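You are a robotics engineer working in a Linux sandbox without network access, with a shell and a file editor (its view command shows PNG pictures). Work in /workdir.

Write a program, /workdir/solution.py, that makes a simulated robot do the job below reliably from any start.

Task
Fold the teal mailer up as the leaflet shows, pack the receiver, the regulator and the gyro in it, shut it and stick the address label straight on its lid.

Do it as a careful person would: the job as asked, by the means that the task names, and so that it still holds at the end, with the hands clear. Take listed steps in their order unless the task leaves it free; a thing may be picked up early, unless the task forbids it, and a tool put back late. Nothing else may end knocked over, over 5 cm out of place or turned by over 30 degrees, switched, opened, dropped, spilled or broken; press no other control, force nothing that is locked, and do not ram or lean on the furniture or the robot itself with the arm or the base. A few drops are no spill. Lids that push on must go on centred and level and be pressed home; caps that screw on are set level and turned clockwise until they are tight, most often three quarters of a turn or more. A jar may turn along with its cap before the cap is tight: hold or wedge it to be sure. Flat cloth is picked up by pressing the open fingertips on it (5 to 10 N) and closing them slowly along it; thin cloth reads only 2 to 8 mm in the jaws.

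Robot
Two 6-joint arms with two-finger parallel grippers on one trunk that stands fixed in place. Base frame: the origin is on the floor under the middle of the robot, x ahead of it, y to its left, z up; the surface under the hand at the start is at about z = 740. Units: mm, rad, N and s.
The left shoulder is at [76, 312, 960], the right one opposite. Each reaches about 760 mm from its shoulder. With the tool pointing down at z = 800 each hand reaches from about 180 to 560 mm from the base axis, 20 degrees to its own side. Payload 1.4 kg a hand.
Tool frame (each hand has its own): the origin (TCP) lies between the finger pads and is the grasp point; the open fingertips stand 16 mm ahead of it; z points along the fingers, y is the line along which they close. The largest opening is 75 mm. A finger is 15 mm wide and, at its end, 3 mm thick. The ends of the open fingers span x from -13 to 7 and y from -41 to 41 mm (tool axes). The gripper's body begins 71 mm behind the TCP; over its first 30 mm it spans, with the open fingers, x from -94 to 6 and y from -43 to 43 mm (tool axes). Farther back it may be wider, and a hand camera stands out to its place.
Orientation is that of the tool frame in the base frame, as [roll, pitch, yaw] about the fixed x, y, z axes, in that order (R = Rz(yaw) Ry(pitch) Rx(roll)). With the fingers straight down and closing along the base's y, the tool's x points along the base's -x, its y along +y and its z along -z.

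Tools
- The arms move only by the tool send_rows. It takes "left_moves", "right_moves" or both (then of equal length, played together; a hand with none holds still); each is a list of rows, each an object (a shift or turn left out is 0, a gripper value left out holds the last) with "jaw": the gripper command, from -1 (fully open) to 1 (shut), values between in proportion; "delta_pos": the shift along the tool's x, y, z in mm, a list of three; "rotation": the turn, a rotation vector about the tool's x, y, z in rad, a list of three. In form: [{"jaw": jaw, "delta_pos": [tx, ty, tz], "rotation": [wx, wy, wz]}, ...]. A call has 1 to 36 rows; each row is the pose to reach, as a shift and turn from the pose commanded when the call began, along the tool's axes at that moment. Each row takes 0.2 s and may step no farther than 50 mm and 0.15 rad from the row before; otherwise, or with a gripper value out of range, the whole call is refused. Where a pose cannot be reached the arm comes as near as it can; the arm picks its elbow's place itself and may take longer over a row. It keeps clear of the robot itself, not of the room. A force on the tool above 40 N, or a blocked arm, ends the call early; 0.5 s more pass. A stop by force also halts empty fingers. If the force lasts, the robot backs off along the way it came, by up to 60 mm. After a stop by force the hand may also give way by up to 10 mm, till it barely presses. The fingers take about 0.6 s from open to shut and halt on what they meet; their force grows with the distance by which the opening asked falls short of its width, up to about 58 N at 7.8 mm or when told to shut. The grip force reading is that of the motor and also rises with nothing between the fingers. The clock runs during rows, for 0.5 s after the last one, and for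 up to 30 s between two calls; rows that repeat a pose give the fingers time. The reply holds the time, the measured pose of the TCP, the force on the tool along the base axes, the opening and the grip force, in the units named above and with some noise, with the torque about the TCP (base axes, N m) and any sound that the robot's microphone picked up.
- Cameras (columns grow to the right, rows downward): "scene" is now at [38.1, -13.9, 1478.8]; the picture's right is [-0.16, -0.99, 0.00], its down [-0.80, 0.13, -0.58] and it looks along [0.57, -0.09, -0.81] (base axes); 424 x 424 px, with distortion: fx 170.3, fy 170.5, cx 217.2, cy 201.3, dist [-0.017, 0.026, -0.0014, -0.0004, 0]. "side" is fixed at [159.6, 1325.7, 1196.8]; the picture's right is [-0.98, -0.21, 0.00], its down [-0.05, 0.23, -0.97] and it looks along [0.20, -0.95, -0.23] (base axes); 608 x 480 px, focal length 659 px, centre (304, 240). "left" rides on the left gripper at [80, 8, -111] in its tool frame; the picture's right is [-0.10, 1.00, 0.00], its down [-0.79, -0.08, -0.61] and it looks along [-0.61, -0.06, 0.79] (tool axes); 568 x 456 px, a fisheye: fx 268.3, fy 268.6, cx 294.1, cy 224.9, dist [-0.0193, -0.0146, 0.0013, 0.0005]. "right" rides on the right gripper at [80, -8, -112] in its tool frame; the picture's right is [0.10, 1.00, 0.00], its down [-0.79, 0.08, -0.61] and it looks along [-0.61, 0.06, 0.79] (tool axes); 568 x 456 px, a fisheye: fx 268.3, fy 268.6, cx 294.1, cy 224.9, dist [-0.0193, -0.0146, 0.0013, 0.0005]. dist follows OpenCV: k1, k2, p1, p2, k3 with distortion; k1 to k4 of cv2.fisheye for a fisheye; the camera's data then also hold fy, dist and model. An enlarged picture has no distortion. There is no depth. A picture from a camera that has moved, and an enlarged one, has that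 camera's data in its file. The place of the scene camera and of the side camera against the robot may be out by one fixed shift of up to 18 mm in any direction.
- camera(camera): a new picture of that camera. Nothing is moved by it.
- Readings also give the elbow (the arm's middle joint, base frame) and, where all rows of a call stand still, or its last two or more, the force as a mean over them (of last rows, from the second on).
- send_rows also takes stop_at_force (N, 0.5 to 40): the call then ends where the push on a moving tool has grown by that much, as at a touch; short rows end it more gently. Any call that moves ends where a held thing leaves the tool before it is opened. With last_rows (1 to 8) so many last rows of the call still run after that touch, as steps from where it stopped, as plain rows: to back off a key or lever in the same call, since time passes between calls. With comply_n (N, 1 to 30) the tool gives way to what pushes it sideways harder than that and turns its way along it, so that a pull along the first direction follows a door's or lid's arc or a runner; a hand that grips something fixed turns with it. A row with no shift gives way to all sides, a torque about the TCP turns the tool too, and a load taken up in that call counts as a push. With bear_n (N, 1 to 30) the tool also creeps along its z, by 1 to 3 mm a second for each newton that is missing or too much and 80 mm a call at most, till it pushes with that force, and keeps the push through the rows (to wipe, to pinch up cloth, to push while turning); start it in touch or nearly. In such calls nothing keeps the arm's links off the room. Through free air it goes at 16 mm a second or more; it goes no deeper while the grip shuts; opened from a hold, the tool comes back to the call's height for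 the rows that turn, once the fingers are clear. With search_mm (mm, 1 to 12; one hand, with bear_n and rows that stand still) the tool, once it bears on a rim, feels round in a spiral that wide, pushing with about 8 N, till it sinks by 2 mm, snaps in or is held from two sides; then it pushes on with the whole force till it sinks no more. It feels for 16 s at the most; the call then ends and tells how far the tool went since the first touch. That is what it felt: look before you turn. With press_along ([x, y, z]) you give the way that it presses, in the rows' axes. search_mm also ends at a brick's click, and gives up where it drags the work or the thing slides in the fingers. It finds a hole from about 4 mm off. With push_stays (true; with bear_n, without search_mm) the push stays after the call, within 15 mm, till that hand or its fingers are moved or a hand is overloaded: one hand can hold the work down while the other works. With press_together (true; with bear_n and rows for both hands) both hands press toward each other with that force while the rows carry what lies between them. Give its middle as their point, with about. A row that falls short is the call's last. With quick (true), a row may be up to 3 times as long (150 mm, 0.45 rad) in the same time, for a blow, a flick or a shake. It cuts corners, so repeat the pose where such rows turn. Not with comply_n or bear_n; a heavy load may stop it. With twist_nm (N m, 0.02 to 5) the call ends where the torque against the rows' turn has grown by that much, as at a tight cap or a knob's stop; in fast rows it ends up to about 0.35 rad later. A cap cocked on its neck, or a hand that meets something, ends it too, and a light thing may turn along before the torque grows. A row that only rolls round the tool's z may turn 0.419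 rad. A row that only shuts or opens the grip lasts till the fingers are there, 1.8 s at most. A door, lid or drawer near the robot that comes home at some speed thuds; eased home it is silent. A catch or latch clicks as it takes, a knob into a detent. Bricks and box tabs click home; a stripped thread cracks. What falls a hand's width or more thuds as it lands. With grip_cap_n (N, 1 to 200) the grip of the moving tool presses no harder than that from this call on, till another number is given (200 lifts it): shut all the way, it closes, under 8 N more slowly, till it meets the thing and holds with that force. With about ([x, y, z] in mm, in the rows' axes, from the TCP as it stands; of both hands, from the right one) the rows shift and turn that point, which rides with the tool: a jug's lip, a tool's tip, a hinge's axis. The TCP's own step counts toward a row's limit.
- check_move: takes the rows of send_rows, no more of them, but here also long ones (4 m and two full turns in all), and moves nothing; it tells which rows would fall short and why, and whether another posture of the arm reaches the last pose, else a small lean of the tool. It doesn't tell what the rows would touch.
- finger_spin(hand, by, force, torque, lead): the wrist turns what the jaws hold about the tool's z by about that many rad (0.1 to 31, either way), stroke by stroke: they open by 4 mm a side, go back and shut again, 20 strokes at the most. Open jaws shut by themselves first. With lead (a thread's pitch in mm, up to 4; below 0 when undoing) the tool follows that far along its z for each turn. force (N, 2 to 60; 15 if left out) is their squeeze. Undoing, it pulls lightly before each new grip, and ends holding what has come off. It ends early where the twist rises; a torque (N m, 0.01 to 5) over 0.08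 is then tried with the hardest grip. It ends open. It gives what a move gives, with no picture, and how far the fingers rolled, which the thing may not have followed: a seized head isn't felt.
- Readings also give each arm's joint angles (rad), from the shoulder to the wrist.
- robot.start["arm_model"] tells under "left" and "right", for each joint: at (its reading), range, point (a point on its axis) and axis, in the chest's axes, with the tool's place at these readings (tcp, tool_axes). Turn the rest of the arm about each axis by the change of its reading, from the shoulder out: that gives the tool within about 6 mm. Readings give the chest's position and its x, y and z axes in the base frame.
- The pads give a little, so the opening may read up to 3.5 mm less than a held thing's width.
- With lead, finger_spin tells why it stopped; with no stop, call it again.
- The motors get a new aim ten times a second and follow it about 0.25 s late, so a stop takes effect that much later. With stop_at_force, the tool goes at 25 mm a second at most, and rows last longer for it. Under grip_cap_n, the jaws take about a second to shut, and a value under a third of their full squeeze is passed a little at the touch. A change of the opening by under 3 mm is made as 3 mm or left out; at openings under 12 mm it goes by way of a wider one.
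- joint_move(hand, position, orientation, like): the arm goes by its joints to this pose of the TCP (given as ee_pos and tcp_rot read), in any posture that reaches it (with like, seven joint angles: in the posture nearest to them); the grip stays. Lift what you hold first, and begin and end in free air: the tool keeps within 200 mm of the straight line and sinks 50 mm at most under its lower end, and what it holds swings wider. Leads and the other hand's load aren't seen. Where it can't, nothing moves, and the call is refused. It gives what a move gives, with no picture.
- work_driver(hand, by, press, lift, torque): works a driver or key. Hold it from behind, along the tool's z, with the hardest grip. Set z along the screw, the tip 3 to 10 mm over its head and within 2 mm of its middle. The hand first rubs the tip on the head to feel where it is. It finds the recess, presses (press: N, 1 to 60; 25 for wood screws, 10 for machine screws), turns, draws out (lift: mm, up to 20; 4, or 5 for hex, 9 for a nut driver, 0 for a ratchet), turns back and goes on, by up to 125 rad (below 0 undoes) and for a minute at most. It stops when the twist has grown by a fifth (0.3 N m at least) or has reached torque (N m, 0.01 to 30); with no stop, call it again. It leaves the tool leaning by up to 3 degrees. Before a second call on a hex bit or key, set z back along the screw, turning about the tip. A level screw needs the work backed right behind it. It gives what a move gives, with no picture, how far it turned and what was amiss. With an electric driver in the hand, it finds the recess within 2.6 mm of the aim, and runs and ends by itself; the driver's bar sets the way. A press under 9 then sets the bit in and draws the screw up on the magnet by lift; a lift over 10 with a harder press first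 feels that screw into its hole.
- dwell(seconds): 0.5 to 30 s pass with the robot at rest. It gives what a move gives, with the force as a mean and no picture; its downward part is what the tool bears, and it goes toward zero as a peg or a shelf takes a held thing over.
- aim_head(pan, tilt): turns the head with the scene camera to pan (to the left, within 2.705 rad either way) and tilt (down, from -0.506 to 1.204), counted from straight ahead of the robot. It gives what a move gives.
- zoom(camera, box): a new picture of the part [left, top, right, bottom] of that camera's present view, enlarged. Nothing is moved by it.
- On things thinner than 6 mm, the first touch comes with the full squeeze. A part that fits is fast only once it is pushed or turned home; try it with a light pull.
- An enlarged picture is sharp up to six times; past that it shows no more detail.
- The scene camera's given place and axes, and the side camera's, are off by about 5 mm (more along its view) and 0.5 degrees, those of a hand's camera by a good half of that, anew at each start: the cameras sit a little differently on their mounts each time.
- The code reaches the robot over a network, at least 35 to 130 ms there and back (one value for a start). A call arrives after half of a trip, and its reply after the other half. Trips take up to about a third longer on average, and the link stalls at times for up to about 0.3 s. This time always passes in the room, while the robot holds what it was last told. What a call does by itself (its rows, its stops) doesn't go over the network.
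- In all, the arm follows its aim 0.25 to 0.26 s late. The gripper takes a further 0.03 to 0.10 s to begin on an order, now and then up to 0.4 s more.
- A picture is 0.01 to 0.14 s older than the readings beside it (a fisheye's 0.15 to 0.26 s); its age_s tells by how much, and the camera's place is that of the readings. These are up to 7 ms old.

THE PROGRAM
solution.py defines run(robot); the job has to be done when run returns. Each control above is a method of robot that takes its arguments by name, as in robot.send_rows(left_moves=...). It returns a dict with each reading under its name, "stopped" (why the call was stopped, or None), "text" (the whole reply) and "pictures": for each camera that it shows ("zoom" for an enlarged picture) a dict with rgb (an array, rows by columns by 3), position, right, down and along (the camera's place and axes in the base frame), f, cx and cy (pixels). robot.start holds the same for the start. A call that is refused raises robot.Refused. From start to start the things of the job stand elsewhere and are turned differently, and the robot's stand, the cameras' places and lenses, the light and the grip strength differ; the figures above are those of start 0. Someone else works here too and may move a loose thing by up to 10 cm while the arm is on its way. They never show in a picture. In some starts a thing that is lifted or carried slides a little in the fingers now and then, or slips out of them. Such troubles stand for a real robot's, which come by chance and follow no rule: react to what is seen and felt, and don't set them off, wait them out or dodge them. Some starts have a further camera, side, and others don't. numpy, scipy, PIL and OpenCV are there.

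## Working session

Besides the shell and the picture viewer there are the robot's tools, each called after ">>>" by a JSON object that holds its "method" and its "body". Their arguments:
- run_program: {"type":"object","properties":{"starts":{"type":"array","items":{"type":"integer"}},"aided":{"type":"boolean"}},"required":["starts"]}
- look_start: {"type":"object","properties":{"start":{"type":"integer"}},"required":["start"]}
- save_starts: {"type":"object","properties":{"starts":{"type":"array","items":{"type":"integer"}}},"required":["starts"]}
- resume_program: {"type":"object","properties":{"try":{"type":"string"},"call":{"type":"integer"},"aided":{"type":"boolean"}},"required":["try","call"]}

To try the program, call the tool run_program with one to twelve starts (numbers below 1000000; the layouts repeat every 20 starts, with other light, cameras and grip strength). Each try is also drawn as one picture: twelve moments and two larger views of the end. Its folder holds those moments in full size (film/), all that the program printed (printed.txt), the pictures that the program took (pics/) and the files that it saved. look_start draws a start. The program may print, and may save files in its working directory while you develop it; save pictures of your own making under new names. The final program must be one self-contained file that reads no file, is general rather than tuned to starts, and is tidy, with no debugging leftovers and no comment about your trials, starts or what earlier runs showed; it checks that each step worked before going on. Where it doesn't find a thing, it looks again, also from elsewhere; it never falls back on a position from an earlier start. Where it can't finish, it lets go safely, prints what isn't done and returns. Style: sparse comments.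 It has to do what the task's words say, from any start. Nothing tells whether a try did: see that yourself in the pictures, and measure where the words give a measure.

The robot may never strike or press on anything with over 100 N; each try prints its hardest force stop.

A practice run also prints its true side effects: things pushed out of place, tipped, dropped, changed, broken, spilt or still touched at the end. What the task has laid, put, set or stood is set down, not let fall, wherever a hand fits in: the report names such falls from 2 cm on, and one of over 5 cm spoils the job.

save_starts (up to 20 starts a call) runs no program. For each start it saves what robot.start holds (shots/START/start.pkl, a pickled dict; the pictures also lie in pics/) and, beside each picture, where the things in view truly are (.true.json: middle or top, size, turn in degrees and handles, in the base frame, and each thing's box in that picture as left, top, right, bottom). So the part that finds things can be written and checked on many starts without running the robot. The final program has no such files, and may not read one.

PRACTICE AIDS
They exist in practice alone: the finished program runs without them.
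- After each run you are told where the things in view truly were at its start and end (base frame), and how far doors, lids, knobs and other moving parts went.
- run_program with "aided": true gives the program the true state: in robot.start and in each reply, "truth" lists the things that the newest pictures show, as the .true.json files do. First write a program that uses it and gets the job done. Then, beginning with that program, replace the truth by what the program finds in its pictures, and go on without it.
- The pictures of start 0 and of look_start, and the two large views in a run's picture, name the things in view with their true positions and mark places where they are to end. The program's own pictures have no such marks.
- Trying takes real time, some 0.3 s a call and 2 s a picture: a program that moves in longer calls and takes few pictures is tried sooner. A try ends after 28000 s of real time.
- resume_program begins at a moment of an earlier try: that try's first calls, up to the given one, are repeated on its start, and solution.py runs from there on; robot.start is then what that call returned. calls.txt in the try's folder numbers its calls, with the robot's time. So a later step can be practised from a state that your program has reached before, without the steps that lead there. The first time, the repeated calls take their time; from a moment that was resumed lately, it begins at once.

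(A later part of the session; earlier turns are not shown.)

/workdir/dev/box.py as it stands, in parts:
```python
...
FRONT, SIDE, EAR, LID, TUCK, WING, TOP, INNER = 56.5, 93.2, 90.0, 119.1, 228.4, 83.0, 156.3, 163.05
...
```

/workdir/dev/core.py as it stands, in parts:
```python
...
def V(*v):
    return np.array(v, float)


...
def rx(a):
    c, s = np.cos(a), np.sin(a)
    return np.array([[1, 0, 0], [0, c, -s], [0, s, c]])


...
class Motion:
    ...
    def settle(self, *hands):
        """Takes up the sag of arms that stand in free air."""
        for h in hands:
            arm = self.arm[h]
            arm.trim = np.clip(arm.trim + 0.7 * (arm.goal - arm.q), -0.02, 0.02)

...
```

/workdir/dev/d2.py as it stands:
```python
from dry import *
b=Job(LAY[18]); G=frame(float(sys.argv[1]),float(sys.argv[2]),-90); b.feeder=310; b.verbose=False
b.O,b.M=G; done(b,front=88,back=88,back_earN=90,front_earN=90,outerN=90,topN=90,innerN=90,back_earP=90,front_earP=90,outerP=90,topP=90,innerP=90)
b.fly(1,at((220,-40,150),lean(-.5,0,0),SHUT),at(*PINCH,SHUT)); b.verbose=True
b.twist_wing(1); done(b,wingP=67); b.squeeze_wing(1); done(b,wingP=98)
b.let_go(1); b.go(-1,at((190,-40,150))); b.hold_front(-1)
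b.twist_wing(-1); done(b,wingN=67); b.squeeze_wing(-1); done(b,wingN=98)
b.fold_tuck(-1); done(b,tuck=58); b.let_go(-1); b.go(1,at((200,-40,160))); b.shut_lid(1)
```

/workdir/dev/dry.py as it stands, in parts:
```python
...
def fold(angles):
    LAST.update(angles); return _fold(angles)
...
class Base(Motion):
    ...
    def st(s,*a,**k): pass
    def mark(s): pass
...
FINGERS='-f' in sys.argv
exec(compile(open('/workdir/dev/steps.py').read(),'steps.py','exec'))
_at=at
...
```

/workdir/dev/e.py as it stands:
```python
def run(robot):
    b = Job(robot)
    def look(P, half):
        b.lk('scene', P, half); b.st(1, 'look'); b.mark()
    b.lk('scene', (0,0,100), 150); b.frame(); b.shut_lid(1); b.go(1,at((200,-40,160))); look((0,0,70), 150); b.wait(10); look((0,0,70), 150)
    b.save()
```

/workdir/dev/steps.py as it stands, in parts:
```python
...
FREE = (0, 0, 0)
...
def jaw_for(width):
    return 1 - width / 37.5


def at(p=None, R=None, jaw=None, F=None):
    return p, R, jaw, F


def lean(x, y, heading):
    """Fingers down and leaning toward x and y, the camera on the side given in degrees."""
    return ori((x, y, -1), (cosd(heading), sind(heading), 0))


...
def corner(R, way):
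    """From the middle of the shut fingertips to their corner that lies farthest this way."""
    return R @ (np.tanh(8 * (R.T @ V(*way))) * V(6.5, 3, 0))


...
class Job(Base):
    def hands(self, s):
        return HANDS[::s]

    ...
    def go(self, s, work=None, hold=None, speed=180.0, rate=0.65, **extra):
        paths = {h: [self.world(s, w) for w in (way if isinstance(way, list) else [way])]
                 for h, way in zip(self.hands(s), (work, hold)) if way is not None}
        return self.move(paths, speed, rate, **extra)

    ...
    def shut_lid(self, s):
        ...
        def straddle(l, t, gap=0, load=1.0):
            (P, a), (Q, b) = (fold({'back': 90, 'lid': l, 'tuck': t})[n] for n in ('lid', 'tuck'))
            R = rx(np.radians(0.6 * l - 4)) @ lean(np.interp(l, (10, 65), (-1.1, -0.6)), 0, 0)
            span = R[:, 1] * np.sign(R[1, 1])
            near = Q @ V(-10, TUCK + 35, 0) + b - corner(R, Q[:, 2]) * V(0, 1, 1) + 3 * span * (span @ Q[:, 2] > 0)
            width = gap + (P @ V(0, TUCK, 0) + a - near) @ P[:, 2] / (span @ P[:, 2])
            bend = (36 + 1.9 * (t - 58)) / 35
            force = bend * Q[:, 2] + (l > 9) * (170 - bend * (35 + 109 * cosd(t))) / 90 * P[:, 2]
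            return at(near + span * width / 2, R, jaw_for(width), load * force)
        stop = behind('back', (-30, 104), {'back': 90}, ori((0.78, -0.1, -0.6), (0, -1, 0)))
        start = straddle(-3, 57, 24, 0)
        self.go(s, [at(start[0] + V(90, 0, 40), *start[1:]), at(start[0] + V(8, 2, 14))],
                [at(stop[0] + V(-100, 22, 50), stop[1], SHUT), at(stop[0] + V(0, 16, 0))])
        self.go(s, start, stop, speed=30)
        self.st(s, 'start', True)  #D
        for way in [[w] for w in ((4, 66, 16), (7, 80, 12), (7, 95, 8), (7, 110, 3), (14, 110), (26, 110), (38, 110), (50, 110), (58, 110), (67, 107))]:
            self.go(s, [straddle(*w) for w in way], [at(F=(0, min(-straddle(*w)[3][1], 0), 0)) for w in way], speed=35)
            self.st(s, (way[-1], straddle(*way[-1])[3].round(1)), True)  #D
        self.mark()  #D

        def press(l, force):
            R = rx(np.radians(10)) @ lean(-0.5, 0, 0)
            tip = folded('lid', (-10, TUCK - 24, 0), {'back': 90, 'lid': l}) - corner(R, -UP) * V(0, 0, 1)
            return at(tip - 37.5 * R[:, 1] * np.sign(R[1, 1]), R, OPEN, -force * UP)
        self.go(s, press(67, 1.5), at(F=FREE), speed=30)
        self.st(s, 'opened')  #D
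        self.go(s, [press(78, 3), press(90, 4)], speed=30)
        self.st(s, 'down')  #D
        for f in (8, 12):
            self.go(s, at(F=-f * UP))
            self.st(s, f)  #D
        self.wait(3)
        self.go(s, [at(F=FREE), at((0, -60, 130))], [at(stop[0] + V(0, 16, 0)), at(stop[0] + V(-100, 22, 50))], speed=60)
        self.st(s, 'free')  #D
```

>>> {"method": "resume_program", "body": {"try": "069_start18", "call": 188, "aided": true}}

```text
start 18: the program ran to its end; ended at 512 s after 23 calls; force stops 0; side effects: none; picture: runs/072_start18/film.png
truly, at the start (base frame, mm): teal mailer middle [311.0, -14.0, 741.0], turned -72.0 degrees; receiver middle [422.0, 374.0, 752.0], turned -10.0 degrees; teal mailer inside top [315.0, -13.0, 743.0], turned -72.0 degrees; regulator middle [412.0, 300.0, 753.0], turned -3.0 degrees; gyro middle [432.0, 449.0, 752.0], turned -1.0 degrees; address label middle [358.0, -368.0, 815.0], turned -70.0 degrees; teal mailer front wall middle [227.0, -40.0, 741.0], turned to 0.0 degrees (shut 90.0, open 0.0); sunscreen middle [265.0, 585.0, 781.0], turned -100.0 degrees; teal mailer right front ear middle [263.0, -150.0, 741.0], turned to -0.0 degrees (shut 90.0, open 0.0); teal mailer right outer wall middle [349.0, -133.0, 741.0], turned to -0.0 degrees (shut 90.0, open 0.0); teal mailer right wall top middle [359.0, -166.0, 741.0], turned to 0.0 degrees (shut 90.0, open 0.0); teal mailer back wall middle [395.0, 13.0, 741.0], turned to -0.0 degrees (shut 90.0, open 0.0); teal mailer left front ear middle [194.0, 69.0, 741.0], turned to -0.0 degrees (shut 90.0, open 0.0); teal mailer right back ear middle [428.0, -97.0, 741.0], turned to 0.0 degrees (shut 90.0, open 0.0); teal mailer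 left outer wall middle [273.0, 105.0, 741.0], turned to -0.0 degrees (shut 90.0, open 0.0); teal mailer right inner wall middle [370.0, -199.0, 741.0], turned to 0.0 degrees (shut 90.0, open 0.0)
truly, at the end (base frame, mm): teal mailer middle [364.0, 12.0, 741.0], turned -83.0 degrees; receiver middle [422.0, 374.0, 752.0], turned -10.0 degrees; teal mailer inside top [368.0, 12.0, 743.0], turned -83.0 degrees; regulator middle [412.0, 300.0, 753.0], turned -3.0 degrees; gyro middle [432.0, 449.0, 752.0], turned -1.0 degrees; address label middle [358.0, -368.0, 815.0], turned -70.0 degrees; teal mailer right lid wing middle [379.0, -66.0, 836.0], turned to 98.7 degrees (shut 90.0, open 0.0); teal mailer left lid wing middle [360.0, 91.0, 836.0], turned to 97.5 degrees (shut 90.0, open 0.0); teal mailer right wall top middle [375.0, -78.0, 805.0], turned to 81.5 degrees (shut 90.0, open 0.0); teal mailer left wall top middle [354.0, 101.0, 804.0], turned to 92.1 degrees (shut 90.0, open 0.0); teal mailer left outer wall middle [353.0, 105.0, 773.0], turned to 89.6 degrees (shut 90.0, open 0.0); teal mailer left inner wall middle [354.0, 97.0, 773.0], turned to 87.3 degrees (shut 90.0, open 0.0); teal mailer right front ear middle [343.0, -82.0, 772.0], turned to 89.5 degrees (shut 90.0, open 0.0); teal mailer right outer wall middle [375.0, -81.0, 773.0], turned to 89.6 degrees (shut 90.0, open 0.0); teal mailer right inner wall middle [375.0, -74.0, 775.0], turned to 97.8 degrees (shut 90.0, open 0.0); teal mailer back wall middle [420.0, 18.0, 773.0], turned to 90.6 degrees (shut 90.0, open 0.0)
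truly, parts that move: teal mailer front wall turns from 90 (shut) to 0 (open) degrees: 0 at the start, 0 to 89.5 on the way, 89.5 at the end; teal mailer right front ear turns from 90 (shut) to 0 (open) degrees: -0 at the start, -0 to 89.5 on the way, 89.5 at the end; teal mailer right outer wall turns from 90 (shut) to 0 (open) degrees: -0 at the start, -0 to 89.6 on the way, 89.6 at the end; teal mailer right wall top turns from 90 (shut) to 0 (open) degrees: 0 at the start, 0 to 81.5 on the way, 81.5 at the end; teal mailer back wall turns from 90 (shut) to 0 (open) degrees: -0 at the start, -0 to 91.2 on the way, 90.6 at the end; teal mailer left front ear turns from 90 (shut) to 0 (open) degrees: -0 at the start, -0 to 89.5 on the way, 89.5 at the end; teal mailer right back ear turns from 90 (shut) to 0 (open) degrees: 0 at the start, 0 to 89.5 on the way, 89.5 at the end; teal mailer left outer wall turns from 90 (shut) to 0 (open) degrees: -0 at the start, -0 to 89.6 on the way, 89.6 at the end
2]))  r -8,32,181 d -2,0,0 F 0,4,3 w46 l -29,65,50 d -1,0,-1 F 0,2,0 box 0,-1,1 1 T=73 B=91 L=10 Lw=98 Lt=92 Li=87 Lo=90 Rw=99 Lfe=90 F=89
[194] ((7, 95, 8), array([ 0. ,  0.6, -3. ]))  r -8,33,173 d -2,-2,-2 F 1,1,4 w46 l -29,63,51 d -1,2,-2 F 0,2,0 box 0,-1,1 1 T=86 B=91 L=11 Lw=98 Lt=92 Li=87 Lo=90 Rw=99 Lfe=90 F=89
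[195] ((7, 110, 3), array([ 0. ,  1.7, -3.4]))  r -8,35,166 d -2,-5,-3 F 0,-3,5 w38 l -28,62,50 d -2,3,-1 F 0,2,0 box 0,-1,1 1 T=106 B=91 L=4 Lw=98 Lt=92 Li=87 Lo=90 Rw=99 Lfe=90 F=89
[196] ((14, 110), array([ 0. ,  0.2, -3.7]))  r -10,18,157 d 0,-1,1 F 0,2,5 w35 l -29,66,52 d -1,-1,-3 F -1,0,0 box 0,-1,1 1 T=112 B=91 L=11 Lw=98 Lt=92 Li=87 Lo=90 Rw=99 Lfe=90 F=89
[197] ((26, 110), array([ 0. ,  1. , -3.5]))  r -9,5,150 d -1,-6,-4 F -1,2,4 w35 l -29,62,52 d -1,2,-3 F -1,-2,1 box 0,-1,1 1 T=113 B=91 L=19 Lw=98 Lt=92 Li=87 Lo=90 Rw=99 Lfe=90 Rt=82
[198] ((38, 110), array([ 0. ,  1.7, -3.3]))  r -9,-7,140 d -1,-8,-8 F -1,1,4 w35 l -28,62,50 d -2,3,-1 F 1,2,0 box 0,-1,1 1 T=114 B=91 L=29 Lw=98 Lt=92 Li=87 Lo=90 Rw=99 Lfe=90 Rt=82
[199] ((50, 110), array([ 0. ,  2.3, -2.8]))  r -9,-18,124 d -1,-8,-11 F 1,-1,5 w35 l -28,61,51 d -2,3,-2 F 0,1,0 box 0,-1,1 1 T=116 B=91 L=40 Lw=98 Lt=92 Li=87 Lo=90 Rw=99 F=89 Lfe=90
[200] ((58, 110), array([ 0. ,  2.7, -2.5]))  r -8,-26,106 d -2,-5,-5 F 0,-2,4 w36 l -28,61,50 d -2,3,-1 F 0,3,1 box 0,0,1 1 T=116 B=91 L=53 Lw=98 Lt=92 Li=87 Lo=90 F=89 Rw=99 Rt=82
[201] ((67, 107), array([ 0.,  3., -2.]))  r -8,-29,93 d -2,-6,-6 F 1,-2,4 w39 l -27,61,49 d -3,3,0 F 0,2,0 box 0,0,1 1 T=115 L=60 B=91 F=89 Lw=98 Lt=92 Li=87 Lo=90 Rw=99 Rt=82
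MARK 201
[202] opened  r -14,-39,109 d 4,-19,-13 F 2,-1,4 w75 box -3,-12,1 1 T=66 B=91 L=39 Lw=98 Rw=99 F=89 Lt=92 Li=87 Lo=90 Rt=82
[203] down  r -18,-28,96 d 8,-38,-33 F 6,-3,14 w75 box -6,-9,16 0 t15 T=65 B=91 L=61 F=90 Lw=98 Lt=92 Li=87 Rw=99 Lo=90 Rt=82
[204] 8  r -17,-28,93 d 7,-38,-30 F 3,-1,14 w75 box -6,-9,18 0 t17 T=65 B=91 F=90 L=64 Lw=98 Lt=92 Li=87 Rw=99 Lo=90 Lfe=90
[205] 12  r -17,-26,89 d 7,-40,-27 F 1,0,17 w75 box -6,-8,21 0 t21 T=65 F=90 B=91 L=68 Lw=98 Lt=92 Li=87 Rw=99 Lo=90 Lfe=90
[207] free  r 1,-59,129 d -1,-1,1 F -1,1,-1 w75 box 5,-38,1 1 T=64 L=35 Rw=99 Lw=98 F=90 Rt=82 Lt=92 B=91 Ri=98 Rfe=90
[209] look  r 202,-41,159 d -2,1,1 F 0,-1,0 w75 box 16,-33,1 7 Rw=99 Lw=98 Rt=82 Lt=92 Lo=90 Li=87 Rfe=90 Ro=90 Ri=98 B=91
MARK 209
[211] look  r 202,-41,159 d -2,1,1 F -1,0,0 w75 box 16,-33,1 7 Rw=99 Lw=98 Rt=82 Lt=92 Lo=90 Li=87 Rfe=90 Ro=90 Ri=98 B=91
MARK 211
MARK 211
```

```bash
cd /workdir; python3 - <<'E'
s=open('dev/steps.py').read()
s=s.replace("near = Q @ V(-10, TUCK + 35, 0)","near = Q @ V(-10, TUCK + np.interp(l, (15, 60), (35, 31)), 0)").replace("(l > 9) * (170 - bend","(l > 9) * (np.interp(l, (14, 30), (170, 290)) - bend")
a=s.index("        for way in [[w] for w in ((4, 66, 16)"); b=s.index("        self.st(s, 'down')  #D\n        for f in (8, 12)")
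s=s[:a]+'''        for way in (((4, 66, 16), (7, 80, 12), (7, 95, 8), (7, 108, 3)), ((14, 108), (26, 108), (38, 108), (50, 108)), ((62, 108),), ((72, 107),)):
            self.settle(self.hands(s)[0])
            self.go(s, [straddle(*w) for w in way], [at(F=(0, min(-straddle(*w)[3][1], 0), 0)) for w in way], speed=35)
            self.st(s, (way[-1], straddle(*way[-1])[3].round(1)), True)  #D
        self.mark()  #D

        def press(l, tilt, width, force):
            R = rx(np.radians(tilt)) @ lean(-0.6, 0, 0)
            P, a = fold({'back': 90, 'lid': l})['lid']
            tip = P @ V(-10, TUCK - 16, 0) + a - corner(R, P[:, 2]) * V(0, 1, 1)
            return at(tip - width / 2 * R[:, 1] * np.sign(R[1, 1]), R, jaw_for(width), force * P[:, 2])
        self.go(s, press(75, 20, 36, 3.5), at(F=FREE), speed=30)
        self.st(s, 'rolled')  #D
        self.go(s, press(80, 5, 50, 3.5), speed=30)
        self.st(s, 'opened')  #D
        self.go(s, press(90, 5, 60, 4.5), speed=30)
'''+s[b:]
open('dev/steps.py','w').write(s)
E
cd dev; python3 d2.py 400 20 -f | sed -n '/tuck.: 58/,$p'; cd ..;./mk dev/e.py 69 188
```

```text
t 84 {'tuck': 58}
  let_go:317 r finger:top+=1 r finger:front=-1
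  shut_lid:387 l m=18j4 l elbow=38
  shut_lid:389 r finger:tuck=1 l finger:back=1 l body:wing-=6 l body:lid=5
  shut_lid:393 r finger:tuck=1 l finger:back=1
  shut_lid:393 r finger:tuck=1 r finger:lid=-0 l finger:back=1
  shut_lid:393 r finger:tuck=2 r finger:lid=0 l finger:back=1
  shut_lid:393 r finger:tuck=2 r finger:lid=0 l finger:back=1
  shut_lid:402 l finger:back=1
  shut_lid:404 r finger:lid=1 l finger:back=1
  shut_lid:406 r finger:lid=1 l finger:back=1
  shut_lid:409 r finger:lid=1 l finger:back=1
  shut_lid:409 r finger:lid=1 l finger:back=1
  shut_lid:412 l m=18j4 l elbow=38 r finger:lid=1
```

>>> {"method": "resume_program", "body": {"try": "069_start18", "call": 188, "aided": true}}

```text
start 18: the program ran to its end; ended at 511 s after 18 calls; force stops 0; side effects: none; picture: runs/073_start18/film.png
truly, at the start (base frame, mm): teal mailer middle [311.0, -14.0, 741.0], turned -72.0 degrees; receiver middle [422.0, 374.0, 752.0], turned -10.0 degrees; teal mailer inside top [315.0, -13.0, 743.0], turned -72.0 degrees; regulator middle [412.0, 300.0, 753.0], turned -3.0 degrees; gyro middle [432.0, 449.0, 752.0], turned -1.0 degrees; address label middle [358.0, -368.0, 815.0], turned -70.0 degrees; teal mailer front wall middle [227.0, -40.0, 741.0], turned to 0.0 degrees (shut 90.0, open 0.0); sunscreen middle [265.0, 585.0, 781.0], turned -100.0 degrees; teal mailer right front ear middle [263.0, -150.0, 741.0], turned to -0.0 degrees (shut 90.0, open 0.0); teal mailer right outer wall middle [349.0, -133.0, 741.0], turned to -0.0 degrees (shut 90.0, open 0.0); teal mailer right wall top middle [359.0, -166.0, 741.0], turned to 0.0 degrees (shut 90.0, open 0.0); teal mailer back wall middle [395.0, 13.0, 741.0], turned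 to -0.0 degrees (shut 90.0, open 0.0); teal mailer left front ear middle [194.0, 69.0, 741.0], turned to -0.0 degrees (shut 90.0, open 0.0); teal mailer right back ear middle [428.0, -97.0, 741.0], turned to 0.0 degrees (shut 90.0, open 0.0); teal mailer left outer wall middle [273.0, 105.0, 741.0], turned to -0.0 degrees (shut 90.0, open 0.0); teal mailer right inner wall middle [370.0, -199.0, 741.0], turned to 0.0 degrees (shut 90.0, open 0.0)
truly, at the end (base frame, mm): teal mailer middle [389.0, 29.0, 741.0], turned -87.0 degrees; receiver middle [422.0, 374.0, 752.0], turned -10.0 degrees; teal mailer inside top [393.0, 29.0, 743.0], turned -87.0 degrees; regulator middle [412.0, 300.0, 753.0], turned -3.0 degrees; gyro middle [432.0, 449.0, 752.0], turned -1.0 degrees; address label middle [358.0, -368.0, 815.0], turned -70.0 degrees; teal mailer left wall top middle [384.0, 119.0, 804.0], turned to 91.8 degrees (shut 90.0, open 0.0); teal mailer left outer wall middle [384.0, 122.0, 773.0], turned to 89.6 degrees (shut 90.0, open 0.0); teal mailer left lid wing middle [386.0, 108.0, 779.0], turned to 97.5 degrees (shut 90.0, open 0.0); teal mailer left inner wall middle [384.0, 115.0, 773.0], turned to 87.5 degrees (shut 90.0, open 0.0); teal mailer back wall middle [445.0, 32.0, 773.0], turned to 90.9 degrees (shut 90.0, open 0.0); teal mailer right wall top middle [394.0, -61.0, 805.0], turned to 81.8 degrees (shut 90.0, open 0.0); teal mailer lid middle [389.0, 29.0, 802.0], turned to 91.5 degrees (shut 90.0, open 0.0); teal mailer right front ear middle [362.0, -63.0, 772.0], turned to 89.5 degrees (shut 90.0, open 0.0); teal mailer right outer wall middle [394.0, -65.0, 773.0], turned to 89.6 degrees (shut 90.0, open 0.0); teal mailer right inner wall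 middle [393.0, -58.0, 774.0], turned to 97.5 degrees (shut 90.0, open 0.0)
truly, parts that move: teal mailer front wall turns from 90 (shut) to 0 (open) degrees: 0 at the start, 0 to 90.6 on the way, 89.4 at the end; teal mailer right front ear turns from 90 (shut) to 0 (open) degrees: -0 at the start, -0 to 89.5 on the way, 89.5 at the end; teal mailer right outer wall turns from 90 (shut) to 0 (open) degrees: -0 at the start, -0 to 89.6 on the way, 89.6 at the end; teal mailer right wall top turns from 90 (shut) to 0 (open) degrees: 0 at the start, 0 to 81.8 on the way, 81.8 at the end; teal mailer back wall turns from 90 (shut) to 0 (open) degrees: -0 at the start, -0 to 91.2 on the way, 90.9 at the end; teal mailer left front ear turns from 90 (shut) to 0 (open) degrees: -0 at the start, -0 to 89.5 on the way, 89.5 at the end; teal mailer right back ear turns from 90 (shut) to 0 (open) degrees: 0 at the start, 0 to 89.5 on the way, 89.5 at the end; teal mailer left outer wall turns from 90 (shut) to 0 (open) degrees: -0 at the start, -0 to 89.6 on the way, 89.6 at the end
[191] start  r -9,65,198 d -1,-1,-1 F 1,0,1 w50 l -29,65,50 d -1,-1,-1 F 0,3,0 box 0,0,1 1 T=57 B=89 L=-3 Lw=98 Lt=92 Li=87 Lo=90 Lfe=90 Rw=99 F=89
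[192] ((7, 108, 3), array([ 0. ,  1.6, -3.4]))  r -7,30,161 d -3,0,3 F 0,-1,4 w38 l -29,62,49 d -1,3,0 F -1,-1,0 box 0,-1,1 1 T=110 B=91 L=4 Lw=98 Lt=92 Li=87 Lo=90 Rw=99 Lfe=90 F=89
[193] ((50, 108), array([ 0. ,  1.4, -3.8]))  r -7,-32,113 d -3,5,3 F 0,-2,2 w32 l -28,62,50 d -2,3,-1 F -1,0,-1 box 1,-1,1 1 T=102 B=91 L=54 Lw=98 Lt=92 Li=87 Lo=90 F=89 Rw=99 Lfe=90
[194] ((62, 108), array([ 0. ,  2.2, -3.4]))  r -10,-34,102 d 0,-1,-5 F 2,-4,8 w33 l -28,63,49 d -2,1,0 F 0,3,-1 box -2,1,1 1 T=104 B=91 L=59 Lw=98 F=91 Lt=92 Li=87 Lo=90 Rw=99 Lfe=90
[195] ((72, 107), array([ 0. ,  2.7, -3. ]))  r -9,-37,76 d -1,0,5 F 0,-2,4 w36 l -28,62,50 d -2,2,-1 F 0,2,0 box -4,2,1 5 T=103 B=91 L=76 F=90 Lw=98 Lt=92 Li=88 Lo=90 Rw=99 Lfe=90
MARK 195
[196] rolled  r -7,-54,78 d -3,5,10 F 0,0,1 w36 box -2,-7,2 3 T=100 B=91 L=78 F=90 Lw=98 Lt=92 Li=88 Lo=90 Rw=99 Rt=82
[197] opened  r -6,-60,73 d -4,3,10 F 1,-1,2 w50 box 0,-9,1 3 T=96 B=91 F=90 L=83 Lw=98 Lt=92 Li=88 Lo=90 Rw=99 Rt=82
[198] down  r -7,-63,61 d -3,-2,6 F 0,1,8 w60 box 0,-8,1 3 F=89 T=88 B=91 L=92 Lw=98 Lt=92 Li=88 Lo=90 Rfe=90 Rw=99
[199] 8  r -6,-64,60 d -4,-1,7 F 1,0,10 w60 box 0,-8,1 3 F=89 T=88 B=91 L=92 Lw=98 Lt=92 Li=88 Lo=90 Rfe=90 Rw=99
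[200] 12  r -5,-65,58 d -5,-1,8 F 1,-1,13 w60 box 0,-8,1 3 F=89 T=88 B=91 L=92 Lw=98 Lt=92 Li=88 Lo=90 Rfe=90 Rw=99
[202] free  r -3,-58,128 d 3,-2,2 F 1,-2,-1 w60 box -1,-8,1 3 L=92 F=89 T=88 Lt=92 Rt=82 Lo=90 Lw=98 Rw=99 Li=88 Rfe=90
[204] look  r 200,-36,159 d 0,-4,1 F 0,0,-1 w60 box -1,-8,1 3 Lt=92 Lo=90 Lw=98 Li=88 B=91 Lfe=90 Rt=82 L=92 Rfe=90 Ro=90
MARK 204
[206] look  r 199,-35,160 d 1,-5,0 F 0,0,1 w60 box -1,-8,1 3 Lt=92 Lo=90 Lw=98 Li=88 B=91 Lfe=90 Rt=82 L=92 Rfe=90 Ro=90
MARK 206
MARK 206
```

```bash
cd /workdir; ./mont 73 3 520 all; cat shots/18/pics/000_scene.true.json | python3 -c "
import json,sys
for t in json.load(sys.stdin):
    if not t['name'].startswith('teal mailer '): print(t)"
```

```text
(1560, 1040) 4Traceback (most recent call last):
  File "<string>", line 4, in <module>
    if not t['name'].startswith('teal mailer '): print(t)
           ~^^^^^^^^
TypeError: string indices must be integers, not 'str'
```

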